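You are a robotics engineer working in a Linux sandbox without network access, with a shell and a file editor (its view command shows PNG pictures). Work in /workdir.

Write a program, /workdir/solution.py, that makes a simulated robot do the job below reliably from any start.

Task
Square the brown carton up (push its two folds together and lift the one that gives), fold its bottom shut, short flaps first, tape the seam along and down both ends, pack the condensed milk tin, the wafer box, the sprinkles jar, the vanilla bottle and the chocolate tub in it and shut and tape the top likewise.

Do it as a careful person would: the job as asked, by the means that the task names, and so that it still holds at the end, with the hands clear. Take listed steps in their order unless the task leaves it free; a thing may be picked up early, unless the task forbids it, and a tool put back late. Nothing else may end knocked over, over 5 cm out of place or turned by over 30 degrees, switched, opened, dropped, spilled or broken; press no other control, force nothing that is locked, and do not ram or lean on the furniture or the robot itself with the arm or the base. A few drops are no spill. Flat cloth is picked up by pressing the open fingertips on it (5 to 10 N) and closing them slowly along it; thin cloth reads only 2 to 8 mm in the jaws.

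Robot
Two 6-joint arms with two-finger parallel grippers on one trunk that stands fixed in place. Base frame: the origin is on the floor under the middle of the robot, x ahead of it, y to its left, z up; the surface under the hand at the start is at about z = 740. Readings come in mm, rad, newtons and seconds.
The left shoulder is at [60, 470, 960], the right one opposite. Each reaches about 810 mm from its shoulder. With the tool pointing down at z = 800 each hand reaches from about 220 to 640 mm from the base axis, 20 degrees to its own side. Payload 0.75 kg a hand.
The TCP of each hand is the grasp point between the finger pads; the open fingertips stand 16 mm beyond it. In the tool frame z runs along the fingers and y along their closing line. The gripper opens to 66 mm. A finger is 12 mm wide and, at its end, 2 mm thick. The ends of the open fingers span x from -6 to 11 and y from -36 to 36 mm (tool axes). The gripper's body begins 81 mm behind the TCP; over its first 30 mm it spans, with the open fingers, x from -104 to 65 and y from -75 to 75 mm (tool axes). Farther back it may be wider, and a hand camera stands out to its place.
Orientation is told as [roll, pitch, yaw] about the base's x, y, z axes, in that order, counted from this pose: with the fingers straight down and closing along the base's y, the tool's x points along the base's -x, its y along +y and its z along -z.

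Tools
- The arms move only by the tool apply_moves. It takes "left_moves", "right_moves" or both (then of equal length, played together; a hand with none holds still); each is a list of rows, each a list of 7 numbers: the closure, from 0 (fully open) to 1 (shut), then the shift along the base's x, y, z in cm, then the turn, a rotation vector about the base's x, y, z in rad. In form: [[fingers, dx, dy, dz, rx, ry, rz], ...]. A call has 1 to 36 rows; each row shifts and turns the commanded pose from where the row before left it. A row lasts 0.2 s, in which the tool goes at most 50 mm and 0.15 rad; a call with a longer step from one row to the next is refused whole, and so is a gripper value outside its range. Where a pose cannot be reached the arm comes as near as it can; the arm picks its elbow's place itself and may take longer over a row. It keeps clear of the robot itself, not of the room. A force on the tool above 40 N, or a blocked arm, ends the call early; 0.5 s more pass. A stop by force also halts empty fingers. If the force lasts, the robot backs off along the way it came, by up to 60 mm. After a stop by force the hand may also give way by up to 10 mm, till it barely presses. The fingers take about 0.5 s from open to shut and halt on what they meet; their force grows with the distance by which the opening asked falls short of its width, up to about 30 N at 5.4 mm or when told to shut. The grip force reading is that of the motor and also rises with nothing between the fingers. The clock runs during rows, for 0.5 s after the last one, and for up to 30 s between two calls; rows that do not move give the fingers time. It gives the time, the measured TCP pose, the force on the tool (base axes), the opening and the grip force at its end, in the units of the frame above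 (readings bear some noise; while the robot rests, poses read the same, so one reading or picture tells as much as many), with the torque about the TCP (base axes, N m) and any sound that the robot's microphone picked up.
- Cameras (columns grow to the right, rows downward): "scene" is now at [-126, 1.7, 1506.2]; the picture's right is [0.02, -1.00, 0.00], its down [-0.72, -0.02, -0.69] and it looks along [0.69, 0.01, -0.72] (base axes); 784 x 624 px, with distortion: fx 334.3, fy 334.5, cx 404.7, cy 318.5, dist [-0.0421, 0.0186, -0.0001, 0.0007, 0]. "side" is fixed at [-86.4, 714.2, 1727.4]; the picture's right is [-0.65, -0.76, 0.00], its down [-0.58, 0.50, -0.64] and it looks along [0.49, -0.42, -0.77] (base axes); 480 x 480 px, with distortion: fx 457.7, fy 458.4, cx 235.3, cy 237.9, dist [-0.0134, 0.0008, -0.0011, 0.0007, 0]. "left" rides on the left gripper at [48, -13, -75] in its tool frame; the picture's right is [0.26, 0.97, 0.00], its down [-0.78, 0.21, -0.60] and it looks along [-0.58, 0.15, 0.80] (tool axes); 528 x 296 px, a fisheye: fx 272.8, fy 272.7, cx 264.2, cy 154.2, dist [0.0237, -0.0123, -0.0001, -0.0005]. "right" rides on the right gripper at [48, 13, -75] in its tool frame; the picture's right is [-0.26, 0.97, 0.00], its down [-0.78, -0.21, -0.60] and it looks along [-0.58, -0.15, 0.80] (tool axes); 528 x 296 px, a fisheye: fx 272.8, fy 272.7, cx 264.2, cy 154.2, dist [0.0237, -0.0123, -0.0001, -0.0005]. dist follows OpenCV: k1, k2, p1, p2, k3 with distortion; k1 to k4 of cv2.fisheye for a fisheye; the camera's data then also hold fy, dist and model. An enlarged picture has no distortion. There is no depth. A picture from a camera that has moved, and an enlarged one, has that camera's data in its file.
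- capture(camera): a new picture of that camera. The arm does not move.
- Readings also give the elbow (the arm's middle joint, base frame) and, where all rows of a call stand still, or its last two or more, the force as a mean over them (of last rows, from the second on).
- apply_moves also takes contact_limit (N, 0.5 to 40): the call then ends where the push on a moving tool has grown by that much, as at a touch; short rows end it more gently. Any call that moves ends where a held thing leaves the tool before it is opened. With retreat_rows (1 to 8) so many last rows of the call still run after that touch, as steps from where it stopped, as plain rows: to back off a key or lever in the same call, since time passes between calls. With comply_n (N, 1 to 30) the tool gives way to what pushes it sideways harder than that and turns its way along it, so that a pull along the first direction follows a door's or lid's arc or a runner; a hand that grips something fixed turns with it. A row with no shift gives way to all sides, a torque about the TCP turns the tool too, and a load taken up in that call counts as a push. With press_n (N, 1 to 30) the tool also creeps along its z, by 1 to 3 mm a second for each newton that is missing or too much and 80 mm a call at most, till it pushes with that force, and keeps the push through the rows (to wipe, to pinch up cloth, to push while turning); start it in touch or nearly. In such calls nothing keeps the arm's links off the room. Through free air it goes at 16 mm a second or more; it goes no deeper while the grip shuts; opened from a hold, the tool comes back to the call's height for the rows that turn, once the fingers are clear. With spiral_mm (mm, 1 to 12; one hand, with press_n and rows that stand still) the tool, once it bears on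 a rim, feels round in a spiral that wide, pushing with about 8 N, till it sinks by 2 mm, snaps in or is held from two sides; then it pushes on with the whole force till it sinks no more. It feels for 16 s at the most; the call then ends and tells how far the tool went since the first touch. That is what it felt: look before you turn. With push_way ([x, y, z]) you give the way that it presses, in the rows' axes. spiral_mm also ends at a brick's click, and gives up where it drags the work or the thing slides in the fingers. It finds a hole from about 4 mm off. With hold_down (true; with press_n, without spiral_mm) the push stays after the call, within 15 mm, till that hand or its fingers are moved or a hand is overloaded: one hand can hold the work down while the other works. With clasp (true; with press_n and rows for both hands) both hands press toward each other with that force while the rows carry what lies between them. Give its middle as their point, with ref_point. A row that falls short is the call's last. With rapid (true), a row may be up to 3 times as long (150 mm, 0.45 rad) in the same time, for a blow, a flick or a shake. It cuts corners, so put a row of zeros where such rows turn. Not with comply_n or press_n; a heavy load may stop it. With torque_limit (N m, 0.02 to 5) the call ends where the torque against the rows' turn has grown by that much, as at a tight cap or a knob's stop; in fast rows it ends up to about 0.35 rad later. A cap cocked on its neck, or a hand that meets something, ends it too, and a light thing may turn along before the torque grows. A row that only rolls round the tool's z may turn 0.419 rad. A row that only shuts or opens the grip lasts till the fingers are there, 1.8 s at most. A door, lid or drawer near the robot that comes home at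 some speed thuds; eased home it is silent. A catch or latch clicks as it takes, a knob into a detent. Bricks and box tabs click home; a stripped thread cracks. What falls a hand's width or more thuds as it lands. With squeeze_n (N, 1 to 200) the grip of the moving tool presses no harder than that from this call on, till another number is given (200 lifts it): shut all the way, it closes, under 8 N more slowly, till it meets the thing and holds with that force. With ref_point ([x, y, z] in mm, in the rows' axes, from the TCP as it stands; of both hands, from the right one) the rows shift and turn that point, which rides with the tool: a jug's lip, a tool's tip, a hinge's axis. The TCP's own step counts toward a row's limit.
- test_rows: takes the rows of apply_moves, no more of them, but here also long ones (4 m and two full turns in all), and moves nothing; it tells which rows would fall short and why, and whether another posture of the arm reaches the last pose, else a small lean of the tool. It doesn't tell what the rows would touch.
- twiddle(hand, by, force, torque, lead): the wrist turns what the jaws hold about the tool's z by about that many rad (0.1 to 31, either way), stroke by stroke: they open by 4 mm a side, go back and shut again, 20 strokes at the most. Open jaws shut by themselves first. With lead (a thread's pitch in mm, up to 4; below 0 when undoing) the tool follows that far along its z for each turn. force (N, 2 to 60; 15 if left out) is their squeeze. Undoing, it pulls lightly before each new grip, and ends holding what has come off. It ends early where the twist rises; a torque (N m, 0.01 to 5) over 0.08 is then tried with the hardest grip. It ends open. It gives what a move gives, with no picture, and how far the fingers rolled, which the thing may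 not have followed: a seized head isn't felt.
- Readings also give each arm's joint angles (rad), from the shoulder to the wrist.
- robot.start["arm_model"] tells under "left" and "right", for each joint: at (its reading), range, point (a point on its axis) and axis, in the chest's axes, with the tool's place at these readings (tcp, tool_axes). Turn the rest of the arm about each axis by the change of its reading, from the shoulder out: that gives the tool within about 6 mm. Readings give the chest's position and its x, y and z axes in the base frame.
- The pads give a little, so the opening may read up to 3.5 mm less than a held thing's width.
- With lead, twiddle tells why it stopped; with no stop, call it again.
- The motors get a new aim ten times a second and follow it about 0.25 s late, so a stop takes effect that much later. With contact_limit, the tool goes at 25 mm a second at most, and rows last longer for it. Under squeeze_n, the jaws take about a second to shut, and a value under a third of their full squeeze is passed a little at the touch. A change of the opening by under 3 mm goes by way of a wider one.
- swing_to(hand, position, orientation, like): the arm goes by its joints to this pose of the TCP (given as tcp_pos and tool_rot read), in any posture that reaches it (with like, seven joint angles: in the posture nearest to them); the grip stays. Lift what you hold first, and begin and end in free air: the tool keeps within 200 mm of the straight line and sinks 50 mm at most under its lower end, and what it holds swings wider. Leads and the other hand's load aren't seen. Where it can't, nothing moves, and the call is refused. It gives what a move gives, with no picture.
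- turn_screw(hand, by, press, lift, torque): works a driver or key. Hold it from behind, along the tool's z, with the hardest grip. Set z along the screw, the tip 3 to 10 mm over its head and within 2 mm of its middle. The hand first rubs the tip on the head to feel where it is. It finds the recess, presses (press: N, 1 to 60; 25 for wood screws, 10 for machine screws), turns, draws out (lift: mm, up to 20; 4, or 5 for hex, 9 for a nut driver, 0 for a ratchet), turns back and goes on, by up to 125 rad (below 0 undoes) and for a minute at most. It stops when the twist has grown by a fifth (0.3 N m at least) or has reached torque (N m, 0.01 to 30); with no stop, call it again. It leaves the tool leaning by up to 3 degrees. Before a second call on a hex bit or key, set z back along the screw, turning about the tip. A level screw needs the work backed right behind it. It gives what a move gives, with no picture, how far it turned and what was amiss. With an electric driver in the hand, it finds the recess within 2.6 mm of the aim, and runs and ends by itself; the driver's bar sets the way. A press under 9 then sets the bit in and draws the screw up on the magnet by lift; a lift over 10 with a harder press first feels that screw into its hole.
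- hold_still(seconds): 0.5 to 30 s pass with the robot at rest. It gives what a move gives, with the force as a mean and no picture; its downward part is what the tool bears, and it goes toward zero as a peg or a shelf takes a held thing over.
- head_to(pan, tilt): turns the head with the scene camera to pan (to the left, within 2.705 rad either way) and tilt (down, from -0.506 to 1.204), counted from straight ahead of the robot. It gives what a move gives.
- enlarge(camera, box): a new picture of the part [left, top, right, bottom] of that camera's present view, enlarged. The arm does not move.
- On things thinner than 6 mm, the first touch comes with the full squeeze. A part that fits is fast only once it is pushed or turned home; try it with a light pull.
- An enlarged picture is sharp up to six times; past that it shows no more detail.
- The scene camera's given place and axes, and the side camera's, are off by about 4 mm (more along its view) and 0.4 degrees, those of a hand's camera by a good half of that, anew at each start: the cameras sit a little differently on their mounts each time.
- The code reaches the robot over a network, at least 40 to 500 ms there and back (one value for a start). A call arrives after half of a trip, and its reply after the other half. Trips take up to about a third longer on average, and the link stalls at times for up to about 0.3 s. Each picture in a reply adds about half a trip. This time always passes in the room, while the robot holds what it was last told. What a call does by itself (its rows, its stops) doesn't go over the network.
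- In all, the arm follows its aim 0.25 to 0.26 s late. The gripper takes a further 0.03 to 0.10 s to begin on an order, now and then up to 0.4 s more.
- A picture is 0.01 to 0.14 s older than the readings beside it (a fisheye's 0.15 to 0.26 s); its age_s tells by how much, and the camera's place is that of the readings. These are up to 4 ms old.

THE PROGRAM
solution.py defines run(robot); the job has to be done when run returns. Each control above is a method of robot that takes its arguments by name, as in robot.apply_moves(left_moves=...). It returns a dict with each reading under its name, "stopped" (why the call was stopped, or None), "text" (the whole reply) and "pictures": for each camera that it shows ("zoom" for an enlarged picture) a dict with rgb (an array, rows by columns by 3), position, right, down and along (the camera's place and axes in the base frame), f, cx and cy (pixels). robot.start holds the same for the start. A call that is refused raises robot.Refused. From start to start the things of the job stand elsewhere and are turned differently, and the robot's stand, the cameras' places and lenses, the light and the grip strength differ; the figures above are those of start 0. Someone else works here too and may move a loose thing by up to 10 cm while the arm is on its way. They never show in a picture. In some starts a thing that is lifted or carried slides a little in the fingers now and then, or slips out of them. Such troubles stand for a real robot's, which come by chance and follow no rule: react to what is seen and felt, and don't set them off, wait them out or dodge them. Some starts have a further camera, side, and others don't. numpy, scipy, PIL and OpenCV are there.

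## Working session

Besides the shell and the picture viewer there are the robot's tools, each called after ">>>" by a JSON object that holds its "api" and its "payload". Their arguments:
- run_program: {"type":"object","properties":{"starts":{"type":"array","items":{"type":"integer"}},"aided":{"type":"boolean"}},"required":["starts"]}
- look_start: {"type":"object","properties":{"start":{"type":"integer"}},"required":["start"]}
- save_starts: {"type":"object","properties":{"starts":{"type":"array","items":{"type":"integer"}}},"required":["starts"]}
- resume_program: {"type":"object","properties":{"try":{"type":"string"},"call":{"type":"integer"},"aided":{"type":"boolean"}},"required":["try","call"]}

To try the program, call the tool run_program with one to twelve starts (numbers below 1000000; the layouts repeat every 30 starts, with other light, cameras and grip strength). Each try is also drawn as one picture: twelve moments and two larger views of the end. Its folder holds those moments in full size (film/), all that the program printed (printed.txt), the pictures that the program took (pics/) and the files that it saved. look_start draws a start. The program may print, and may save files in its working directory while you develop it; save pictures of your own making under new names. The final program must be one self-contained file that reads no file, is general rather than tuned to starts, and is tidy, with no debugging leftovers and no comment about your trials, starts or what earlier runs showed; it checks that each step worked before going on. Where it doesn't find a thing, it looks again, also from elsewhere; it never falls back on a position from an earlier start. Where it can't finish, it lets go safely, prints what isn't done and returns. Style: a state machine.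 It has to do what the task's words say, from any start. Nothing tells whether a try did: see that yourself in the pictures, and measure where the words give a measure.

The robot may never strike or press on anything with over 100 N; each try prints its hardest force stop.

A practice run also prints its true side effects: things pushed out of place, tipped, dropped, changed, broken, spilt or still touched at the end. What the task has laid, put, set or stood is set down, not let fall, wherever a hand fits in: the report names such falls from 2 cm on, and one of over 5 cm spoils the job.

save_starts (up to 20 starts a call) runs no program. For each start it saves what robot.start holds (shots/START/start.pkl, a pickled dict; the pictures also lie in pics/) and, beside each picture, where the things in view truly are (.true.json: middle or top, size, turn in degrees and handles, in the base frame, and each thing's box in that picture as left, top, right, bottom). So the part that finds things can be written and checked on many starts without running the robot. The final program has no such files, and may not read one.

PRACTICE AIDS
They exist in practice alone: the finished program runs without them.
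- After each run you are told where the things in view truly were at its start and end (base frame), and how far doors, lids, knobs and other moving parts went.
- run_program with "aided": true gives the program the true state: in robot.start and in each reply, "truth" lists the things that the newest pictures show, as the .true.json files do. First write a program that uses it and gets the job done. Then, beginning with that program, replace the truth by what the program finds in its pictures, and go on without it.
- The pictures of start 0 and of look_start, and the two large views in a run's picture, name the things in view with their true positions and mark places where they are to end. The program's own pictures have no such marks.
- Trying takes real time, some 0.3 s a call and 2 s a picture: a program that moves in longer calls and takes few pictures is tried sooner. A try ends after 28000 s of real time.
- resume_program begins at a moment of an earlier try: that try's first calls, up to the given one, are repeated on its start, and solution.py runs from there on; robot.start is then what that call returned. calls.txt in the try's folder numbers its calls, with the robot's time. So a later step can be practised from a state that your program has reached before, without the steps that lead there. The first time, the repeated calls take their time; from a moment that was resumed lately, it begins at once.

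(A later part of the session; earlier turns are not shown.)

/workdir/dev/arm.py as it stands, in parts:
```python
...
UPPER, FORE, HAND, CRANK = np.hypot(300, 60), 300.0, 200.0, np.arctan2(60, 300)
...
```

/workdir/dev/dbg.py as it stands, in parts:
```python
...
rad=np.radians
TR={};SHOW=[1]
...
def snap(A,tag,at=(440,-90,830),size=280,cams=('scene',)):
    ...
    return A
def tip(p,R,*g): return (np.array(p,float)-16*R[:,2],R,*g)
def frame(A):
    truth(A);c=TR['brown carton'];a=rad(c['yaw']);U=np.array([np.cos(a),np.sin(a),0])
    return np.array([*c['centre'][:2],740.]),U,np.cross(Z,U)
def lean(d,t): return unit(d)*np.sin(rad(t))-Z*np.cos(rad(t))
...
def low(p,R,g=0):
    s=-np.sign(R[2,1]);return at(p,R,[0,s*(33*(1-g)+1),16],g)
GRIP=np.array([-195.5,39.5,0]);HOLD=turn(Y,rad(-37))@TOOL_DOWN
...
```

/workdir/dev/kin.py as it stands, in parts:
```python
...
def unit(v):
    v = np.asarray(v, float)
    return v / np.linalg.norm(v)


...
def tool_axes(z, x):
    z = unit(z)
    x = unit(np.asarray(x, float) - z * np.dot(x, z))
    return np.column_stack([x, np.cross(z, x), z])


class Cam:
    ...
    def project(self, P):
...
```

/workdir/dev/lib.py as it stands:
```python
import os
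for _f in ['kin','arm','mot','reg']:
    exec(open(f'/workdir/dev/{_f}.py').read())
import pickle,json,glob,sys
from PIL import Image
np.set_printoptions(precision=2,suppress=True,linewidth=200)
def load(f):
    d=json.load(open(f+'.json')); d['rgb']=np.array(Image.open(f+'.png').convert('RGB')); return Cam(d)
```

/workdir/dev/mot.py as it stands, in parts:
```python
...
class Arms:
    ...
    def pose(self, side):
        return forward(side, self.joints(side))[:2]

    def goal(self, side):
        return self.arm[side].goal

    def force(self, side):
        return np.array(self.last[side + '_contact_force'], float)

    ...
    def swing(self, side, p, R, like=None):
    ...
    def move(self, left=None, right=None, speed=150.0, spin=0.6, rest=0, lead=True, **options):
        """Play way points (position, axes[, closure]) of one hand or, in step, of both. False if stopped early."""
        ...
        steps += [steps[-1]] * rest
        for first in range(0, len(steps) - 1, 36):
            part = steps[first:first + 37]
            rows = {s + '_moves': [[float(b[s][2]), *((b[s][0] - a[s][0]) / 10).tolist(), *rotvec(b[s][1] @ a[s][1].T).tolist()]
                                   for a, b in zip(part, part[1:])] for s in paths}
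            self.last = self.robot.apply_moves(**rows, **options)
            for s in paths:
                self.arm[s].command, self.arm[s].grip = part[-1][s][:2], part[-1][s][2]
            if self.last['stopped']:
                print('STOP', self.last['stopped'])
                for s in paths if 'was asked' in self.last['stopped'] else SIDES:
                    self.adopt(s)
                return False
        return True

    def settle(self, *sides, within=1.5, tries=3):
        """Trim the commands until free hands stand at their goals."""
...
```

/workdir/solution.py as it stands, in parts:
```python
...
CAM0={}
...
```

>>> {"api": "resume_program", "payload": {"try": "011_start0", "call": 17, "aided": true}}

```text
start 0: the program ran to its end; ended at 73 s after 22 calls; force stops 0; side effects: kit gun is still touched; picture: runs/014_start0/film.png
truly, at the start (base frame, mm): brown carton middle [493.0, -44.0, 742.0], turned -94.0 degrees; condensed milk tin middle [359.0, 205.0, 773.0], turned -3.0 degrees; brown carton inside top [444.0, -40.0, 818.0], turned -94.0 degrees; wafer box middle [442.0, 154.0, 780.0], turned 74.0 degrees; sprinkles jar middle [618.0, 144.0, 777.0], turned -4.0 degrees; vanilla bottle middle [548.0, 143.0, 781.0], turned 172.0 degrees; chocolate tub middle [643.0, 233.0, 767.0], turned 63.0 degrees; brown carton left bottom flap middle [405.0, -12.0, 748.0], turned to 0.0 degrees (shut 90.0, open 0.0); brown carton front bottom flap middle [399.0, -37.0, 742.0], turned to 0.0 degrees (shut 90.0, open 0.0); brown carton back bottom flap middle [388.0, -186.0, 751.0], turned to 0.0 degrees (shut 90.0, open 0.0); brown carton left wall middle [495.0, -19.0, 748.0], turned to 2.0 degrees (shut 90.0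, open 0.0); brown carton back wall middle [481.0, -193.0, 751.0], turned to 178.0 degrees (shut 90.0, open 0.0); brown carton left top flap middle [585.0, -26.0, 748.0], turned to 0.0 degrees (shut 90.0, open 0.0); brown carton front top flap middle [587.0, -51.0, 742.0], turned to 0.0 degrees (shut 90.0, open 0.0); brown carton back top flap middle [575.0, -201.0, 751.0], turned to 0.0 degrees (shut 90.0, open 0.0); yellow pudding basin middle [465.0, 510.0, 776.0], turned -90.0 degrees
truly, at the end (base frame, mm): brown carton middle [493.0, -44.0, 742.0], turned -94.0 degrees; condensed milk tin middle [359.0, 205.0, 773.0], turned -3.0 degrees; brown carton inside top [444.0, -40.0, 818.0], turned -94.0 degrees; wafer box middle [442.0, 154.0, 780.0], turned 74.0 degrees; sprinkles jar middle [618.0, 144.0, 777.0], turned -4.0 degrees; vanilla bottle middle [548.0, 143.0, 781.0], turned 172.0 degrees; chocolate tub middle [643.0, 233.0, 767.0], turned 63.0 degrees; green tape gun middle [273.0, -103.0, 960.0], turned 0.0 degrees; brown carton back bottom flap middle [388.0, -186.0, 751.0], turned to 0.0 degrees (shut 90.0, open 0.0); brown carton front bottom flap middle [399.0, -37.0, 742.0], turned to 0.0 degrees (shut 90.0, open 0.0); brown carton left bottom flap middle [405.0, -12.0, 748.0], turned to 0.0 degrees (shut 90.0, open 0.0); brown carton right bottom flap middle [390.0, -211.0, 744.0], turned to 0.0 degrees (shut 90.0, open 0.0); brown carton back wall middle [481.0, -193.0, 751.0], turned to 178.0 degrees (shut 90.0, open 0.0); brown carton left wall middle [495.0, -19.0, 748.0], turned to 2.0 degrees (shut 90.0, open 0.0); yellow pudding basin middle [465.0, 510.0, 776.0], turned -90.0 degrees; brown carton back top flap middle [575.0, -201.0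, 751.0], turned to 0.1 degrees (shut 90.0, open 0.0)
truly, parts that move: brown carton left bottom flap turns from 90 (shut) to 0 (open) degrees: 0 at the start, 0 to 0 on the way, 0 at the end; brown carton front bottom flap turns from 90 (shut) to 0 (open) degrees: 0 at the start, 0 to 0 on the way, 0 at the end; brown carton back bottom flap turns from 90 (shut) to 0 (open) degrees: 0 at the start, 0 to 0 on the way, 0 at the end; brown carton left wall turns from 90 (shut) to 0 (open) degrees: 2 at the start, 2 to 2 on the way, 2 at the end; brown carton back wall turns from 90 (shut) to 0 (open) degrees: 178 at the start, 178 to 178 on the way, 178 at the end; brown carton left top flap turns from 90 (shut) to 0 (open) degrees: 0 at the start, 0 to 0 on the way, 0 at the end; brown carton front top flap turns from 90 (shut) to 0 (open) degrees: 0 at the start, 0 to 0.1 on the way, 0.1 at the end; brown carton back top flap turns from 90 (shut) to 0 (open) degrees: 0 at the start, 0 to 0.1 on the way, 0.1 at the end
```

```bash
cd /workdir; dev/last 4 390
```

```text
/workdir/runs/014_start0
near c[-1.2 0.7 -0.6] h[-1.2 0.9 3. ] foot757 M[-0.01, 0.28, 0.16] t31 r:e[-0.6 1.7 -8.1] F[0.7 -0.2 -2.2] o22 bw=178 lw=2 C[493, -44, 742] y-94 t0 G[528, -20, 923] y4 t91
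press c[-0.6 0.1 -0.2] h[-0.8 0.6 2.3] foot746 M[-0.08, 0.01, 0.13] t34 r:e[-0.5 4. 8.8] F[-0.4 -0.5 8.8] o22 bw=178 lw=2 C[493, -44, 742] y-94 t0 G[529, -17, 912] y8 t92
pull c[-0.7 0.6 -0.6] h[-0.6 1. 3.1] foot746 M[0.01, -0.04, 0.19] t38 r:e[1.5 0.6 9.2] F[5.9 3.7 -0.2] o22 bw=178 lw=2 C[493, -44, 742] y-94 t0 G[472, -20, 913] y7 t92
up c[0.2 0.2 1.2] h[0.1 1. 3.2] foot782 M[0.06, 0.09, -0.15] t40 r:e[0.1 2.2 -1.8] F[1.2 1.4 -7.5] o22 bw=178 lw=2 C[493, -44, 742] y-94 t0 G[459, -21, 948] y5 t91
near c[-2.5 3.2 0.3] h[-2.5 3.7 2.9] foot759 M[-0.12, 0.42, -0.01] t42 r:e[-0.5 0.7 -4.7] F[1.5 0. -0.1] o22 bw=178 lw=2 C[493, -44, 742] y-94 t0 G[452, -110, 901] y2 t91
press c[-3.7 6. -1.2] h[-4.1 3.6 2. ] foot748 M[-0.19, -0.61, 0.02] t46 r:e[-0.9 1.7 4.5] F[-0.9 0.1 5.7] o22 bw=178 lw=2 C[493, -44, 742] y-94 t0 G[453, -106, 881] y3 t90
pull c[-3.8 5.6 -0.5] h[-2.6 2.5 3.2] foot748 M[-0.22, -0.33, 0.02] t50 r:e[0.4 1.8 6. ] F[5.2 3.5 -2.6] o22 bw=178 lw=2 C[493, -44, 742] y-94 t0 G[394, -107, 882] y3 t91
up c[-3.1 4.4 0.4] h[-2.4 4.1 3.2] foot778 M[0.17, 0.24, 0.0] t52 r:e[-3.8 -0.8 -7. ] F[0.3 1.2 -10.5] o22 bw=178 lw=2 C[493, -44, 742] y-94 t0 G[379, -111, 920] y2 t91
near c[6.8 -0.9 -0.4] h[6.5 -0.4 2.1] foot751 M[-0.04, 0.16, 0.12] t54 r:e[-1.9 -0.1 -7.6] F[0.4 -0.5 -1.3] o22 bw=178 lw=2 C[493, -44, 742] y-94 t0 G[567, -190, 907] y136 t91
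press c[6.5 -3.4 2.8] h[5.9 1.7 0.6] foot744 M[0.02, 0.66, 0.17] t58 r:e[3.5 4.1 25. ] F[3.8 -0.9 17.1] o22 bw=178 lw=2 C[493, -44, 745] y-94 t2 G[571, -186, 902] y156 t91
pull c[6.2 -2.8 3. ] h[5.3 1.3 0.7] foot747 M[0.05, 0.42, 0.14] t62 r:e[3.7 3.9 25.5] F[8. 0.4 9.9] o22 bw=178 lw=2 C[493, -44, 745] y-94 t2 G[513, -187, 903] y157 t91
up c[7. -1.6 0.3] h[6.6 -0.4 1.3] foot776 M[0.01, -0.02, -0.17] t64 r:e[0.3 2.3 -2.5] F[0.4 0.1 -8.2] o22 bw=178 lw=2 C[493, -44, 742] y-94 t0 G[499, -188, 932] y169 t90
near c[3.6 2.1 0.5] h[2.8 3.4 2.1] foot746 M[-0.09, 0.38, -0.02] t67 r:e[-2.4 -5.1 -10.8] F[0.2 0.5 -0.6] o22 bw=178 lw=2 C[493, -44, 742] y-94 t0 G[288, -107, 907] y-2 t88
press c[3.5 1.3 0.5] h[2.7 2.8 1.7] foot735 M[-0.18, 0.32, -0.08] t69 r:e[-1.7 -4.3 23.5] F[-0.4 0.7 -0.7] o22 bw=178 lw=2 C[493, -44, 742] y-94 t0 G[288, -106, 896] y-1 t88
pull c[2.7 0.8 0.1] h[2.6 2.9 1.8] foot735 M[-0.06, 0.31, -0.04] t70 r:e[55.2 -5. 23.3] F[3.4 5. -7.7] o22 bw=178 lw=2 C[493, -44, 742] y-94 t0 G[284, -106, 896] y-1 t88
up c[4.1 2.1 0.7] h[3.3 3.6 2.9] foot798 M[0.18, 0.23, -0.03] t73 r:e[52.8 -1.7 23.1] F[1.1 1.1 -10. ] o22 bw=178 lw=2 C[493, -44, 742] y-94 t0 G[273, -103, 960] y0 t88
clock: 72.6
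left_tcp_pos: [301.3, 744.3, 1068.7]
left_tool_rot: [-0.028, 0.021, 0.002]
left_contact_force: [-0.1, -0.3, 0.0]
left_moment: [0.0, 0.01, 0.0]
left_opening: 66.0
left_grasp_force: 0.0
left
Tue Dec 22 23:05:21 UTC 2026
```

View /workdir/v/a.jpg

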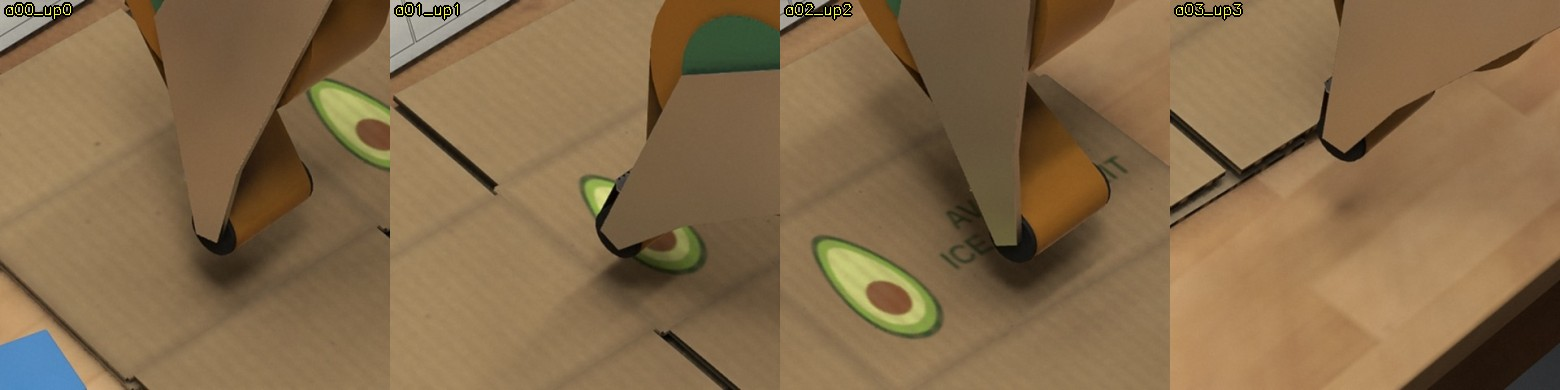

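```bash
cd /workdir/dev
cat > e7.py <<'E'
def exp(A):
    c=CAM0['scene'];p=np.array([230,60,1130.]);d=unit(p-c.pos);z=unit(Y-d*d[1])
    out=[]
    A.swing('right',p,tool_axes(z,d))
    for x,g in((d,0),(d,1),(np.cross(z,d),1)):
        R=tool_axes(z,x)
        A.move(right=(p,R,g),rest=3);A.settle('right')
        for at_,size in((p-60*z,130),(p-5*z,40)):
            u=c.project(at_);h=size*c.f[0]/np.linalg.norm(c.pos-at_)
            r=A.robot.enlarge(camera='scene',box=[int(u[0]-h),int(u[1]-h),int(u[0]+h),int(u[1]+h)])
            out.append((r['pictures']['zoom'],A.pose('right')))
    pickle.dump(out,open('hand.pkl','wb'))
    print(A.robot.test_rows(right_moves=[[0,-5,-10,-5,0,0,0]]+[[0,-1,0,-2,0,0,0]]*10)['text'][:900])
E
./mk e7.py
```

```text
(no output)
```

>>> {"api": "run_program", "payload": {"starts": [0]}}

```text
start 0: the program ran to its end; ended at 16 s after 14 calls; force stops 0; side effects: none; picture: runs/015_start0/film.png
truly, at the start (base frame, mm): brown carton middle [493.0, -44.0, 742.0], turned -94.0 degrees; condensed milk tin middle [359.0, 205.0, 773.0], turned -3.0 degrees; brown carton inside top [444.0, -40.0, 818.0], turned -94.0 degrees; wafer box middle [442.0, 154.0, 780.0], turned 74.0 degrees; sprinkles jar middle [618.0, 144.0, 777.0], turned -4.0 degrees; vanilla bottle middle [548.0, 143.0, 781.0], turned 172.0 degrees; chocolate tub middle [643.0, 233.0, 767.0], turned 63.0 degrees; brown carton left bottom flap middle [405.0, -12.0, 748.0], turned to 0.0 degrees (shut 90.0, open 0.0); brown carton front bottom flap middle [399.0, -37.0, 742.0], turned to 0.0 degrees (shut 90.0, open 0.0); brown carton back bottom flap middle [388.0, -186.0, 751.0], turned to 0.0 degrees (shut 90.0, open 0.0); brown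 carton left wall middle [495.0, -19.0, 748.0], turned to 2.0 degrees (shut 90.0, open 0.0); brown carton back wall middle [481.0, -193.0, 751.0], turned to 178.0 degrees (shut 90.0, open 0.0); brown carton left top flap middle [585.0, -26.0, 748.0], turned to 0.0 degrees (shut 90.0, open 0.0); brown carton front top flap middle [587.0, -51.0, 742.0], turned to 0.0 degrees (shut 90.0, open 0.0); brown carton back top flap middle [575.0, -201.0, 751.0], turned to 0.0 degrees (shut 90.0, open 0.0); yellow pudding basin middle [465.0, 510.0, 776.0], turned -90.0 degrees
truly, at the end (base frame, mm): brown carton middle [493.0, -44.0, 742.0], turned -94.0 degrees; condensed milk tin middle [359.0, 205.0, 773.0], turned -3.0 degrees; brown carton inside top [444.0, -40.0, 818.0], turned -94.0 degrees; wafer box middle [442.0, 154.0, 780.0], turned 74.0 degrees; sprinkles jar middle [618.0, 144.0, 777.0], turned -4.0 degrees; vanilla bottle middle [548.0, 143.0, 781.0], turned 172.0 degrees; chocolate tub middle [643.0, 233.0, 767.0], turned 63.0 degrees; yellow pudding basin middle [465.0, 510.0, 776.0], turned -90.0 degrees; brown carton left bottom flap middle [405.0, -12.0, 748.0], turned to 0.0 degrees (shut 90.0, open 0.0); brown carton front bottom flap middle [399.0, -37.0, 742.0], turned to 0.0 degrees (shut 90.0, open 0.0)
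truly, parts that move: brown carton left bottom flap turns from 90 (shut) to 0 (open) degrees: 0 at the start, 0 to 0 on the way, 0 at the end; brown carton front bottom flap turns from 90 (shut) to 0 (open) degrees: 0 at the start, 0 to 0 on the way, 0 at the end; brown carton back bottom flap turns from 90 (shut) to 0 (open) degrees: 0 at the start, 0 to 0 on the way, 0 at the end; brown carton left wall turns from 90 (shut) to 0 (open) degrees: 2 at the start, 2 to 2 on the way, 2 at the end; brown carton back wall turns from 90 (shut) to 0 (open) degrees: 178 at the start, 178 to 178 on the way, 178 at the end; brown carton left top flap turns from 90 (shut) to 0 (open) degrees: 0 at the start, 0 to 0 on the way, 0 at the end; brown carton front top flap turns from 90 (shut) to 0 (open) degrees: 0 at the start, 0 to 0 on the way, 0 at the end; brown carton back top flap turns from 90 (shut) to 0 (open) degrees: 0 at the start, 0 to 0 on the way, 0 at the end
```

```bash
cd /workdir; dev/last; cat > /tmp/t.py <<'E'
import sys; sys.path.insert(0,'/workdir/dev')
from lib import *
out=pickle.load(open(sorted(glob.glob('/workdir/runs/*/hand.pkl'))[-1],'rb'))
ims=[]
for i,(pic,(p,R)) in enumerate(out):
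    c=Cam(pic);ax=1 if i<4 else 0
    s,z0,z1,w=(2.4,-180,35,115) if i%2==0 else (8,-39.5,25,22)
    zz,ww=np.meshgrid(np.arange(z0,z1,1/s)[:516],np.arange(-w,w,1/s))
    uv=c.project(p+zz[...,None]*R[:,2]+ww[...,None]*R[:,ax]).astype(np.float32)
    im=cv2.remap(c.rgb,uv[...,0],uv[...,1],cv2.INTER_CUBIC);im=(255*(im/255.)**.6).astype(np.uint8)
    st=20 if i%2==0 else 10
    for a in range(-200,200,st):
        for b in range(-200,200,st): cv2.circle(im,(int((a-z0)*s),int((b+w)*s)),2 if a or b else 4,(255,0,0),-1)
    ims.append(im)
Image.fromarray(np.vstack([np.hstack(ims[0::2]),np.hstack(ims[1::2])])).save('/workdir/v/a.jpg',quality=90)
E
python3 /tmp/t.py
```

```text
/workdir/runs/015_start0
right hand would fall short: row 11 (row 11: the arm would meet the robot's body; short by 12.0 mm and 0.0 rad; no clear posture reaches the last pose from here; it does with the tool turned by [-0.192, 0.017, -0.175] rad about the base axes)
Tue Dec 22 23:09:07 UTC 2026
```

View /workdir/v/a.jpg

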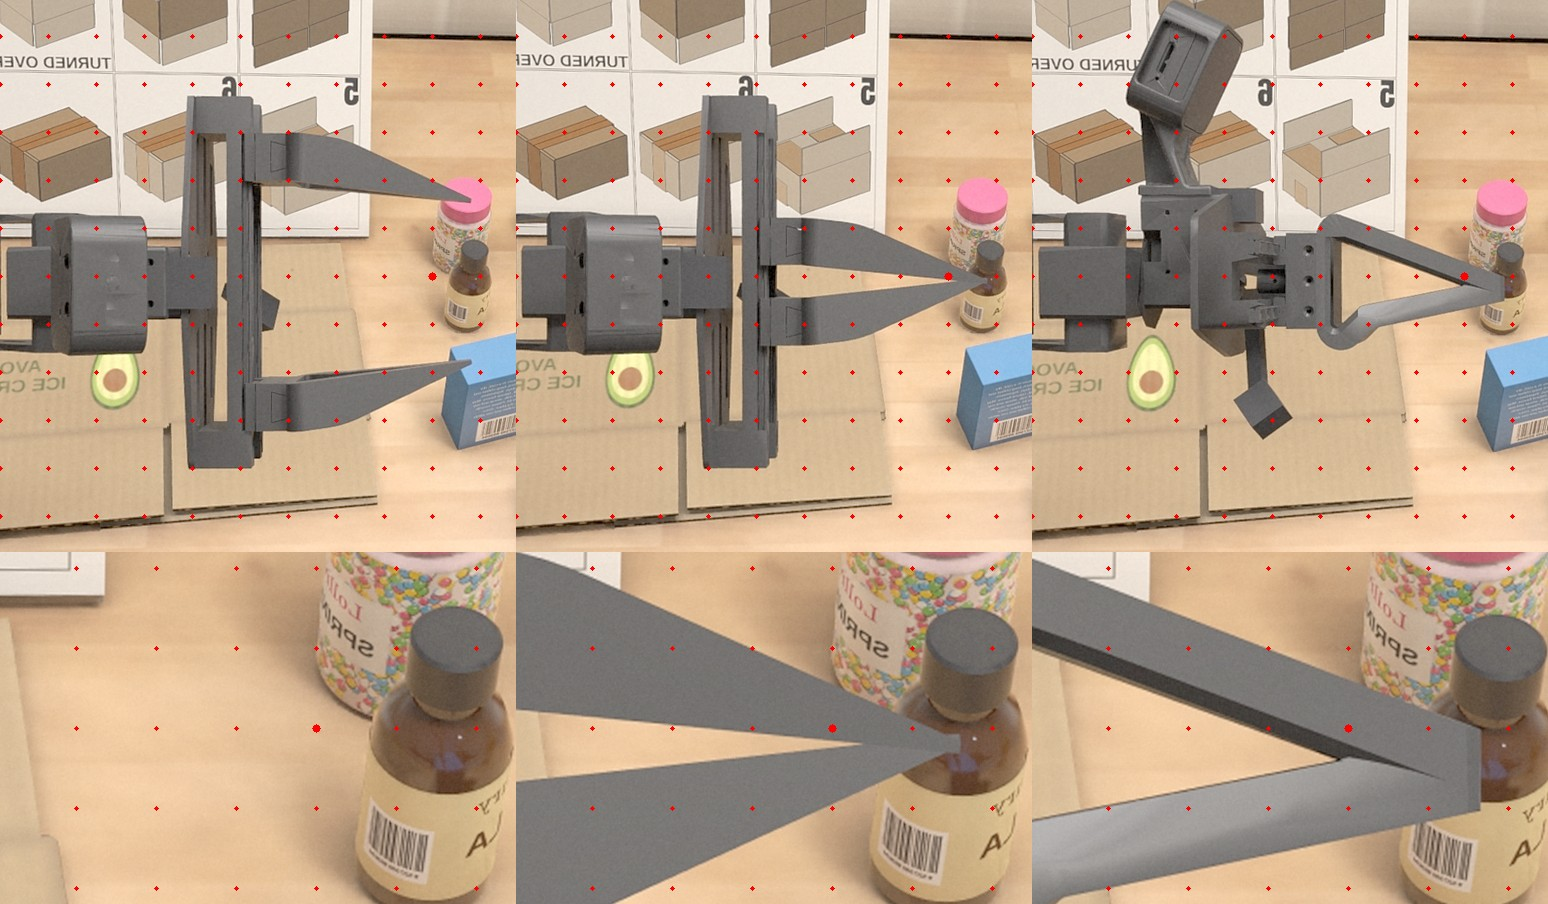

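```bash
cd /workdir/dev
python3 - <<'E'
s=open('/workdir/dev/mot.py').read()
s=s.replace("""            if self.last['stopped']:
""","""            for l in self.last['text'].split('\\n'):
                if 'short' in l or 'reach' in l: print('SHORT',l[:250])
            if self.last['stopped']:
""")
open('/workdir/dev/mot.py','w').write(s)
s=open('/workdir/dev/dbg.py').read()
s=s.replace("def tip(p,R,*g): return (np.array(p,float)-16*R[:,2],R,*g)","def tip(p,R,*g): return (np.array(p,float)-R@[4,0,16],R,*g)").replace("[0,s*(33*(1-g)+1),16]","[4,s*(33*(1-g)+.7),16]")
open('/workdir/dev/dbg.py','w').write(s)
E
cat > e8.py <<'E'
def exp(A):
    O,U,V=frame(A)
    P=lambda u,v,z:O+u*U+v*V+z*Z
    d=unit(V+.55*U)
    RL=tool_axes(lean(d,55),np.cross(d,Z))
    RR=tool_axes(-Z,-V)
    A.swing('right',*tip(P(195,10,130),RR))
    p=A.goal('right')[0]
    for t in([100,-150,900],[300,-150,770]):
        print(A.robot.test_rows(right_moves=[[0,*((t-p)/10),0,0,0],[0,*([0,0,-20] if t[0]==100 else [-20,0,0]),0,0,0]])['text'][:150])
    A.swing('left',*low(P(72,-142,150),RL)[:2])
    A.move(left=low(P(72,-142,25),RL),right=tip(P(195,10,25),RR,0));st(A,'above')
    A.move(left=low(P(72,-142,6),RL),right=tip(P(195,10,0),RR),speed=30,rest=1);A.settle('left',within=.7);st(A,'press')
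    for v,z in((-133,6),(-125,6),(-120,20),(-108,36),(-92,53),(-66,66)):
        A.move(left=low(P(72,v,z),RL),speed=30);st(A,f'v{v}',['left'])
        if v in(-125,-66):snap(A,f'v{v}',P(100,-80,30),140)
        if np.linalg.norm(A.force('left'))>25:return
    A.move(left=[low(P(72,-125,75),RL),low(P(68,-150,40),RL)],right=tip(P(195,10,130),RR),speed=80);st(A,f'back')
    O,U,V=frame(A)
    A.move(left=[low(P(68,-145,20),RL,.55),low(P(68,-119,14),RL,.55)],speed=40);A.settle('left')
    A.move(left=low(P(68,-119,-8),RL,.55),speed=30);st(A,'pin',['left'])
    a=-TR['back bottom flap']['now'];e=-V*np.cos(rad(a))+Z*np.sin(rad(a))
    RR=tool_axes(-e*np.cos(rad(20))-U*np.sin(rad(20)),-U)
    G=lambda th,r=45:P(30+150*np.cos(rad(th)),-55.5,5+150*np.sin(rad(th)))+r*e
    A.move(right=tip(G(2,130)+30*U,RR,.3));A.move(right=tip(G(2,90),RR,.3));A.settle('right')
    A.move(right=tip(G(2),RR),speed=60);A.move(right=(None,None,1),rest=2);st(A,'pinch')
    snap(A,'pinch',P(100,-80,50),170)
    for th in(15,30,60,90,110):
        A.move(right=[tip(G(t),RR) for t in np.linspace(th-10,th,3)],speed=60);st(A,f'th{th}')
        if th in(30,110):snap(A,f'th{th}',P(60,-40,90),220,('scene','side'))
E
./mk e8.py
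```

```text
(no output)
```

>>> {"api": "run_program", "payload": {"starts": [0], "aided": true}}

```text
start 0: the program ran to its end; ended at 50 s after 40 calls; force stops 0; side effects: none; picture: runs/016_start0/film.png
truly, at the start (base frame, mm): brown carton middle [493.0, -44.0, 742.0], turned -94.0 degrees; condensed milk tin middle [359.0, 205.0, 773.0], turned -3.0 degrees; brown carton inside top [444.0, -40.0, 818.0], turned -94.0 degrees; wafer box middle [442.0, 154.0, 780.0], turned 74.0 degrees; sprinkles jar middle [618.0, 144.0, 777.0], turned -4.0 degrees; vanilla bottle middle [548.0, 143.0, 781.0], turned 172.0 degrees; chocolate tub middle [643.0, 233.0, 767.0], turned 63.0 degrees; brown carton left bottom flap middle [405.0, -12.0, 748.0], turned to 0.0 degrees (shut 90.0, open 0.0); brown carton front bottom flap middle [399.0, -37.0, 742.0], turned to 0.0 degrees (shut 90.0, open 0.0); brown carton back bottom flap middle [388.0, -186.0, 751.0], turned to 0.0 degrees (shut 90.0, open 0.0); brown carton left wall middle [495.0, -19.0, 748.0], turned to 2.0 degrees (shut 90.0, open 0.0); brown carton back wall middle [481.0, -193.0, 751.0], turned to 178.0 degrees (shut 90.0, open 0.0); brown carton left top flap middle [585.0, -26.0, 748.0], turned to 0.0 degrees (shut 90.0, open 0.0); brown carton front top flap middle [587.0, -51.0, 742.0], turned to 0.0 degrees (shut 90.0, open 0.0); brown carton back top flap middle [575.0, -201.0, 751.0], turned to 0.0 degrees (shut 90.0, open 0.0); yellow pudding basin middle [465.0, 510.0, 776.0], turned -90.0 degrees
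truly, at the end (base frame, mm): brown carton middle [493.0, -44.0, 742.0], turned -94.0 degrees; condensed milk tin middle [359.0, 205.0, 773.0], turned -3.0 degrees; brown carton inside top [444.0, -40.0, 818.0], turned -94.0 degrees; wafer box middle [442.0, 154.0, 780.0], turned 74.0 degrees; sprinkles jar middle [618.0, 144.0, 777.0], turned -4.0 degrees; vanilla bottle middle [548.0, 143.0, 781.0], turned 172.0 degrees; chocolate tub middle [643.0, 233.0, 767.0], turned 63.0 degrees; brown carton front bottom flap middle [399.0, -37.0, 742.0], turned to 0.0 degrees (shut 90.0, open 0.0); brown carton left bottom flap middle [405.0, -12.0, 748.0], turned to 0.0 degrees (shut 90.0, open 0.0); brown carton left wall middle [495.0, -19.0, 748.0], turned to 2.0 degrees (shut 90.0, open 0.0); brown carton back bottom flap middle [388.0, -186.0, 751.0], turned to 0.0 degrees (shut 90.0, open 0.0); brown carton back wall middle [481.0, -193.0, 751.0], turned to 178.0 degrees (shut 90.0, open 0.0); brown carton left top flap middle [585.0, -26.0, 748.0], turned to 0.0 degrees (shut 90.0, open 0.0); brown carton front top flap middle [587.0, -51.0, 742.0], turned to 0.0 degrees (shut 90.0, open 0.0); brown carton back top flap middle [575.0, -201.0, 751.0], turned to 0.0 degrees (shut 90.0, open 0.0); carton leaflet middle [734.0, -142.0, 873.0], turned -90.0 degrees
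truly, parts that move: brown carton left bottom flap turns from 90 (shut) to 0 (open) degrees: 0 at the start, 0 to 0 on the way, 0 at the end; brown carton front bottom flap turns from 90 (shut) to 0 (open) degrees: 0 at the start, 0 to 0 on the way, 0 at the end; brown carton back bottom flap turns from 90 (shut) to 0 (open) degrees: 0 at the start, 0 to 0 on the way, 0 at the end; brown carton left wall turns from 90 (shut) to 0 (open) degrees: 2 at the start, 2 to 2 on the way, 2 at the end; brown carton back wall turns from 90 (shut) to 0 (open) degrees: 178 at the start, 178 to 178 on the way, 178 at the end; brown carton left top flap turns from 90 (shut) to 0 (open) degrees: 0 at the start, 0 to 0 on the way, 0 at the end; brown carton front top flap turns from 90 (shut) to 0 (open) degrees: 0 at the start, 0 to 0 on the way, 0 at the end; brown carton back top flap turns from 90 (shut) to 0 (open) degrees: 0 at the start, 0 to 0 on the way, 0 at the end
```

```bash
cd /workdir; dev/last 4 390
```

```text
/workdir/runs/016_start0
right hand would fall short: row 2 (row 2: the arm would meet the robot's body; short by 154.0 mm and 0.0 rad; no clear posture reaches the last pose 
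right hand would fall short: row 2 (row 2: the arm would meet the robot's body; short by 115.0 mm and 0.0 rad; no clear posture reaches the last pose 
SHORT left hand out of reach, approached as far as the arm can: row 2 (row 2: joint 6 at its end (1 is at the shoulder); short by 21.0 mm and 0.017 rad)
above t6 l:e[-8.9 -12.1 94.5] F[-0.3 -0.4 2.3] o66 r:e[-1.6 -1. 59.8] F[0.6 0.3 2.3] o66 bw=178 lw=2 C[493, -44, 742] y-94 t0
SHORT left hand out of reach, approached as far as the arm can: row 4 (row 4: joint 6 at its end (1 is at the shoulder); short by 5.0 mm and 0.017 rad)
press t11 l:e[-3.2 14. 47.8] F[0.7 -2.2 2.8] o66 r:e[-0.8 -0.6 65.4] F[-0.2 -0.1 2. ] o66 bw=178 lw=2 C[493, -44, 742] y-94 t0
v-133 t12 l:e[-1. 22.5 42.7] F[-2.6 5.7 1.5] o66 bw=178 lw=2 C[493, -44, 742] y-94 t0
v-125 t13 l:e[-2.2 22.7 40.3] F[-3.3 7.5 2.7] o66 bw=178 lw=2 C[493, -44, 742] y-94 t0
v-120 t15 l:e[-1.7 14. 43. ] F[-0.3 0.7 -4.4] o66 bw=178 lw=2 C[493, -44, 742] y-94 t0
v-108 t16 l:e[-2.3 12.9 42.2] F[0.2 -2. -4.3] o66 bw=178 lw=2 C[493, -44, 742] y-94 t0
v-92 t18 l:e[-1.7 10.9 45.3] F[-1.5 1. -2.6] o66 bw=178 lw=2 C[493, -44, 742] y-94 t0
v-66 t20 l:e[-4.7 14.9 38. ] F[-3.7 9.4 1.4] o66 bw=178 lw=2 C[493, -44, 742] y-94 t0
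back t23 l:e[-1.4 25. 32.3] F[1.3 -3.4 -0.2] o66 r:e[4.6 2.8 69.9] F[0.9 0.8 -3.5] o66 bw=178 lw=2 C[493, -44, 742] y-94 t0
SHORT left hand out of reach, approached as far as the arm can: row 4 (row 4: joint 6 at its end (1 is at the shoulder); short by 8.0 mm and 0.017 rad)
SHORT left hand out of reach, approached as far as the arm can: row 2 (row 2: joint 6 at its end (1 is at the shoulder); short by 6.0 mm and 0.017 rad)
pin t29 l:e[4.3 50.6 47.2] F[-2.3 6.9 2.3] o30 bw=178 lw=2 C[493, -44, 742] y-94 t0
SHORT right hand out of reach, approached as far as the arm can: row 7 (row 7: the arm can't take that pose from this posture; short by 5.0 mm and 0.017 rad)
pinch t38 l:e[6. 49.3 47.2] F[-3.5 7.2 2.9] o30 r:e[90.2 -12.6 144.2] F[-3.6 -1.6 0.6] o0 bw=178 lw=2 C[493, -44, 742] y-94 t0
th15 t40 l:e[6. 48.8 47.7] F[-2.4 6.5 1.3] o30 r:e[88.5 -18.3 124.2] F[0.3 0.4 -4.4] o0 bw=178 lw=2 C[493, -44, 742] y-94 t0
th30 t42 l:e[5.9 49.1 46.5] F[-1.3 4. 2.2] o30 r:e[90.2 -20.1 118.9] F[0.9 0.2 -3.3] o0 bw=178 lw=2 C[493, -44, 742] y-94 t0
th60 t45 l:e[6.3 48.9 47.2] F[-1.4 3.1 1.4] o30 r:e[93.5 -15.4 120.7] F[-4.2 -4.5 -1.5] o0 bw=178 lw=2 C[493, -44, 742] y-94 t0
th90 t47 l:e[6.2 49. 46.6] F[-0.8 2.9 2.1] o30 r:e[88.3 -17.2 92.1] F[-5.2 -4.8 -1. ] o0 bw=178 lw=2 C[493, -44, 742] y-94 t0
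th110 t50 l:e[6.2 49. 46.6] F[-1.4 2.9 1.6] o30 r:e[85.3 -16.8 84.3] F[-5. -5.3 -1.1] o0 bw=178 lw=2 C[493, -44, 742] y-94 t0
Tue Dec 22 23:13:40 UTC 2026
```

View /workdir/v/a.jpg

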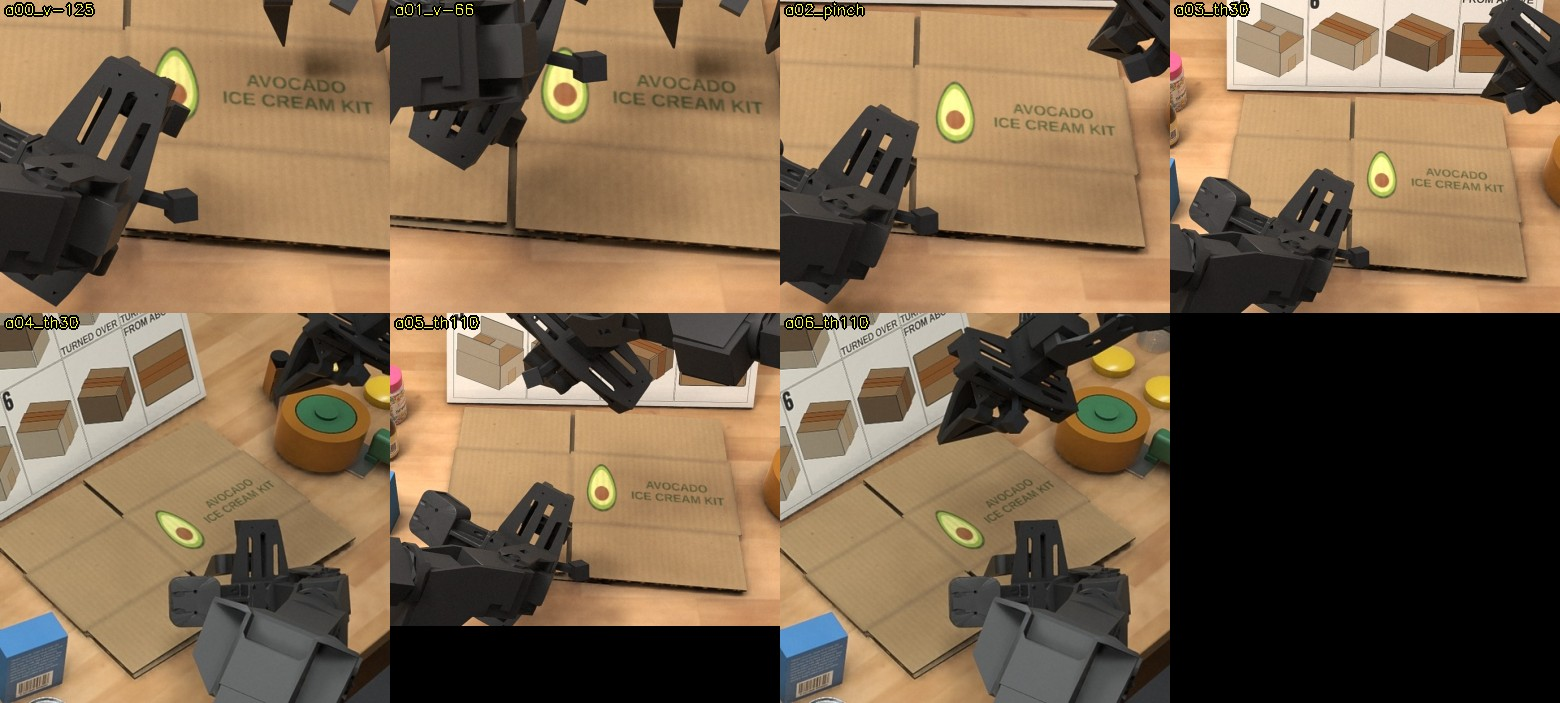

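```bash
cd /workdir; cat dev/plot.py | head -40; python3 - <<'E'
import json,collections,numpy as np
cnt=collections.Counter()
for s in range(30):
    T={}
    for c in('scene','side','left','right'):
        try:
            for t in json.load(open(f'shots/{s}/pics/000_{c}.true.json')): T[t['name']]=t
        except Exception as e: pass
    cnt.update(k for k in T if 'brown' not in k)
    f=lambda n:('%4d %4d'%tuple(T[n]['centre'][:2]) if n in T else '   -    -')
    print('%2d'%s,f('brown carton'),'%4d'%T['brown carton']['yaw'],*['|'+f(n) for n in('condensed milk tin','wafer box','sprinkles jar','vanilla bottle','chocolate tub','green tape gun','carton leaflet')],T['wafer box']['yaw'] if 'wafer box' in T else '')
print(cnt)
E
```

```text
import numpy as np,cv2
COL=[(255,0,0),(0,0,255),(0,160,0),(200,0,200),(0,160,200),(120,120,0),(0,0,0),(128,128,128)]
def plot(series,title='',W=380,H=260,line=False):
    im=np.full((H,W,3),255,np.uint8)
    xs=np.concatenate([np.ravel(s[0]) for s in series]);ys=np.concatenate([np.ravel(s[1]) for s in series])
    x0,x1,y0,y1=np.nanmin(xs),np.nanmax(xs)+1e-9,np.nanmin(ys),np.nanmax(ys)+1e-9
    f=lambda x,y:(int(45+(x-x0)/(x1-x0)*(W-55)),int(H-20-(y-y0)/(y1-y0)*(H-38)))
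    for t in np.linspace(0,1,5):
        x,y=x0+t*(x1-x0),y0+t*(y1-y0)
        cv2.line(im,f(x,y0),f(x,y1),(225,)*3);cv2.line(im,f(x0,y),f(x1,y),(225,)*3)
        cv2.putText(im,'%.3g'%x,(f(x,y0)[0]-15,H-5),0,.35,(0,0,0));cv2.putText(im,'%.3g'%y,(0,f(x0,y)[1]+4),0,.35,(0,0,0))
    for s,c in zip(series,COL*5):
        P=[f(x,y) for x,y in zip(*s[:2]) if np.isfinite(y)]
        for p in P: cv2.circle(im,p,2,c,-1)
        if line: cv2.polylines(im,[np.array(P)],False,c)
    cv2.putText(im,title,(50,12),0,.45,(0,0,0))
    return im
def grid(ims,cols,f='/workdir/v/a.jpg'):
    ims=list(ims)+[ims[0]*0]*(-len(ims)%cols)
    cv2.imwrite(f,np.vstack([np.hstack(ims[i:i+cols]) for i in range(0,len(ims),cols)]))Traceback (most recent call last):
  File "<stdin>", line 11, in <module>
KeyError: 'brown carton'
```

```bash
cd /workdir; cat dev/top.py | head -30; cat dev/reg.py; ls v; cat > /tmp/t.py <<'E'
import sys; sys.path.insert(0,'/workdir/dev')
from lib import *
ims=[]
for s in range(30):
    c=load(f'/workdir/shots/{s}/pics/000_scene')
    xx,yy=np.meshgrid(np.arange(780,160,-3.),np.arange(520,-660,-3.),indexing='ij')
    uv=c.project(np.stack([xx,yy,xx*0+750],-1)).astype(np.float32)
    im=cv2.remap(c.rgb,uv[...,0],uv[...,1],cv2.INTER_AREA)
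    for x in range(200,800,100):
        for y in range(-600,600,100): cv2.circle(im,(int((520-y)/3),int((780-x)/3)),1+(y==0),(255,0,0) if y else (0,0,255),-1)
    cv2.putText(im,str(s),(2,200),0,.6,(255,255,0),2)
    ims.append(im)
ims+=[ims[0]*0]*2
Image.fromarray(np.vstack([np.hstack(ims[i:i+4]) for i in range(0,32,4)])).save('/workdir/v/a.jpg',quality=90)
E
python3 /tmp/t.py; cp v/a.jpg v/layouts.jpg
```

```text
import sys; sys.path.insert(0,'dev')
from kin import *
import pickle
from PIL import Image
ims=[]
for s in range(30):
    d=pickle.load(open(f'shots/{s}/start.pkl','rb'))
    c=Cam(d['pictures']['scene'])
    X,Y=np.meshgrid(np.arange(760,100,-2.8),np.arange(400,-680,-2.8),indexing='ij')
    uv=c.project(np.stack([X,Y,X*0+745],-1)).astype(np.float32)
    im=cv2.remap(c.rgb,uv[...,0],uv[...,1],cv2.INTER_LINEAR)
    for sy in(470,-470):
        cv2.circle(im,(int((400-sy)/2.8),int(700/2.8)),int(600/2.8),(0,0,255),1)
    cv2.putText(im,str(s),(10,30),0,1,(255,0,0),2)
    ims.append(im)
ims+= [im*0]*2
Image.fromarray(np.vstack([np.hstack(ims[i:i+4]) for i in range(0,32,4)])).save('v/a.jpg',quality=90)


from scipy.optimize import least_squares
import copy
TABLE = 740.0
MAP_X, MAP_Y = np.arange(200.0, 900.0), np.arange(-640.0, 460.0)


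def moved(cam, step, about=None):
    """The camera after a small rigid motion (shift, rotation vector) about a point."""
    out = copy.copy(cam)
    about = cam.pos if about is None else about
    R = Rot.from_rotvec(step[3:]).as_matrix()
    out.pos, out.R = about + R @ (cam.pos - about) + step[:3], R @ cam.R
    return out


def sample(cam, P, image=None):
    image = cam.rgb if image is None else image
    uv = cam.project(P).astype(np.float32)
    h, w = image.shape[:2]
    seen = (uv[..., 0] > 0) & (uv[..., 0] < w - 1) & (uv[..., 1] > 0) & (uv[..., 1] < h - 1) & ((P - cam.pos) @ cam.R[:, 2] > 10)
    uv[~seen] = 0
    return cv2.remap(image, uv[..., 0], uv[..., 1], cv2.INTER_LINEAR), seen


def grain(rgb):
    g = np.log(rgb.astype(np.float32)[..., 1:].mean(-1) + 8)
    d = cv2.GaussianBlur(g, (0, 0), 1.3) - cv2.GaussianBlur(g, (0, 0), 6)
    return d / np.sqrt(cv2.GaussianBlur(d * d, (0, 0), 8) + 0.008**2)


def plan_view(cam, P):
    blur = 0.4 * cam.f[0] / max(np.linalg.norm(cam.on_level(np.array(cam.rgb.shape[1::-1]) / 2.0, TABLE) - cam.pos), 100)
    return sample(cam, P, cv2.GaussianBlur(cam.rgb, (0, 0), max(blur, 0.3)))


class TableMap:
    def __init__(self, cams, height=None):
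        x, y = np.meshgrid(MAP_X, MAP_Y)
        self.P = np.stack([x, y, np.full_like(x, TABLE) if height is None else height(x, y)], -1)
        total, count = np.zeros(x.shape, np.float32), np.zeros(x.shape, np.float32)
        self.rgb = np.zeros(x.shape + (3,), np.uint8)
        for cam in cams:
            rgb, seen = plan_view(cam, self.P)
            self.rgb[seen] = rgb[seen]
            inner = cv2.erode(seen.astype(np.uint8), np.ones((31, 31), np.uint8))
            total += grain(rgb) * inner
            count += inner
        self.grain, self.seen = total / np.maximum(count, 1), count > 0

    def matches(self, cam, reach, half):
        rgb, seen = plan_view(cam, self.P)
        d = self.P - cam.pos
        seen &= self.seen & (rgb.max(-1) > 55) & (np.hypot(d[..., 0], d[..., 1]) < -2.2 * d[..., 2])
        ok = cv2.erode(seen.astype(np.uint8), np.ones((2 * half + 9,) * 2, np.uint8))
        g, out = grain(rgb), []
        m = half + reach
        for i in range(m, g.shape[0] - m - 1, 16):
            for j in range(m, g.shape[1] - m - 1, 16):
                if ok[i, j]:
                    s = cv2.matchTemplate(self.grain[i - m:i + m + 1, j - m:j + m + 1], g[i - half:i + half + 1, j - half:j + half + 1], cv2.TM_CCOEFF_NORMED)
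                    a, b = np.unravel_index(s.argmax(), s.shape)
                    if s[a, b] > 0.55 and 0 < a < 2 * reach and 0 < b < 2 * reach:
                        H = np.array([[s[a, b - 1] + s[a, b + 1] - 2 * s[a, b], 0], [0, s[a - 1, b] + s[a + 1, b] - 2 * s[a, b]]])
                        H[0, 1] = H[1, 0] = (s[a + 1, b + 1] + s[a - 1, b - 1] - s[a + 1, b - 1] - s[a - 1, b + 1]) / 4
                        if np.linalg.eigvalsh(H)[1] < -0.008:
                            sub = -np.linalg.solve(H, [(s[a, b + 1] - s[a, b - 1]) / 2, (s[a + 1, b] - s[a - 1, b]) / 2])
                            out.append([self.P[i, j], self.P[i + a - reach, j + b - reach] + [*np.clip(sub, -1, 1), 0]])
        return np.array(out).reshape(-1, 2, 3)

    def locate(self, cam):
        for reach, half, tol in ((45, 22, 3.0), (8, 18, 1.2)):
            m = self.matches(cam, reach, half)
            if len(m) < 12:
                return None
            _, keep = cv2.findHomography(m[:, 0, :2], m[:, 1, :2], cv2.RANSAC, tol)
            m = m[keep.ravel() > 0]
            if len(m) < 12:
                return None
            uv = cam.project(m[:, 0])
            fit = least_squares(lambda s: np.r_[(moved(cam, s).on_level(uv, m[:, 1, 2]) - m[:, 1])[:, :2].ravel(), s[:3] / 20, s[3:] / 0.1], np.zeros(6), loss='soft_l1', f_scale=0.5, x_scale=[1, 1, 1, .005, .005, .005])
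            cam = moved(cam, fit.x)
        cam.support, cam.rms, cam.pairs = len(m), np.sqrt(np.mean(fit.fun**2)), (uv, m[:, 1])
        return cam
a.jpg
m0.jpg
m1.jpg
```

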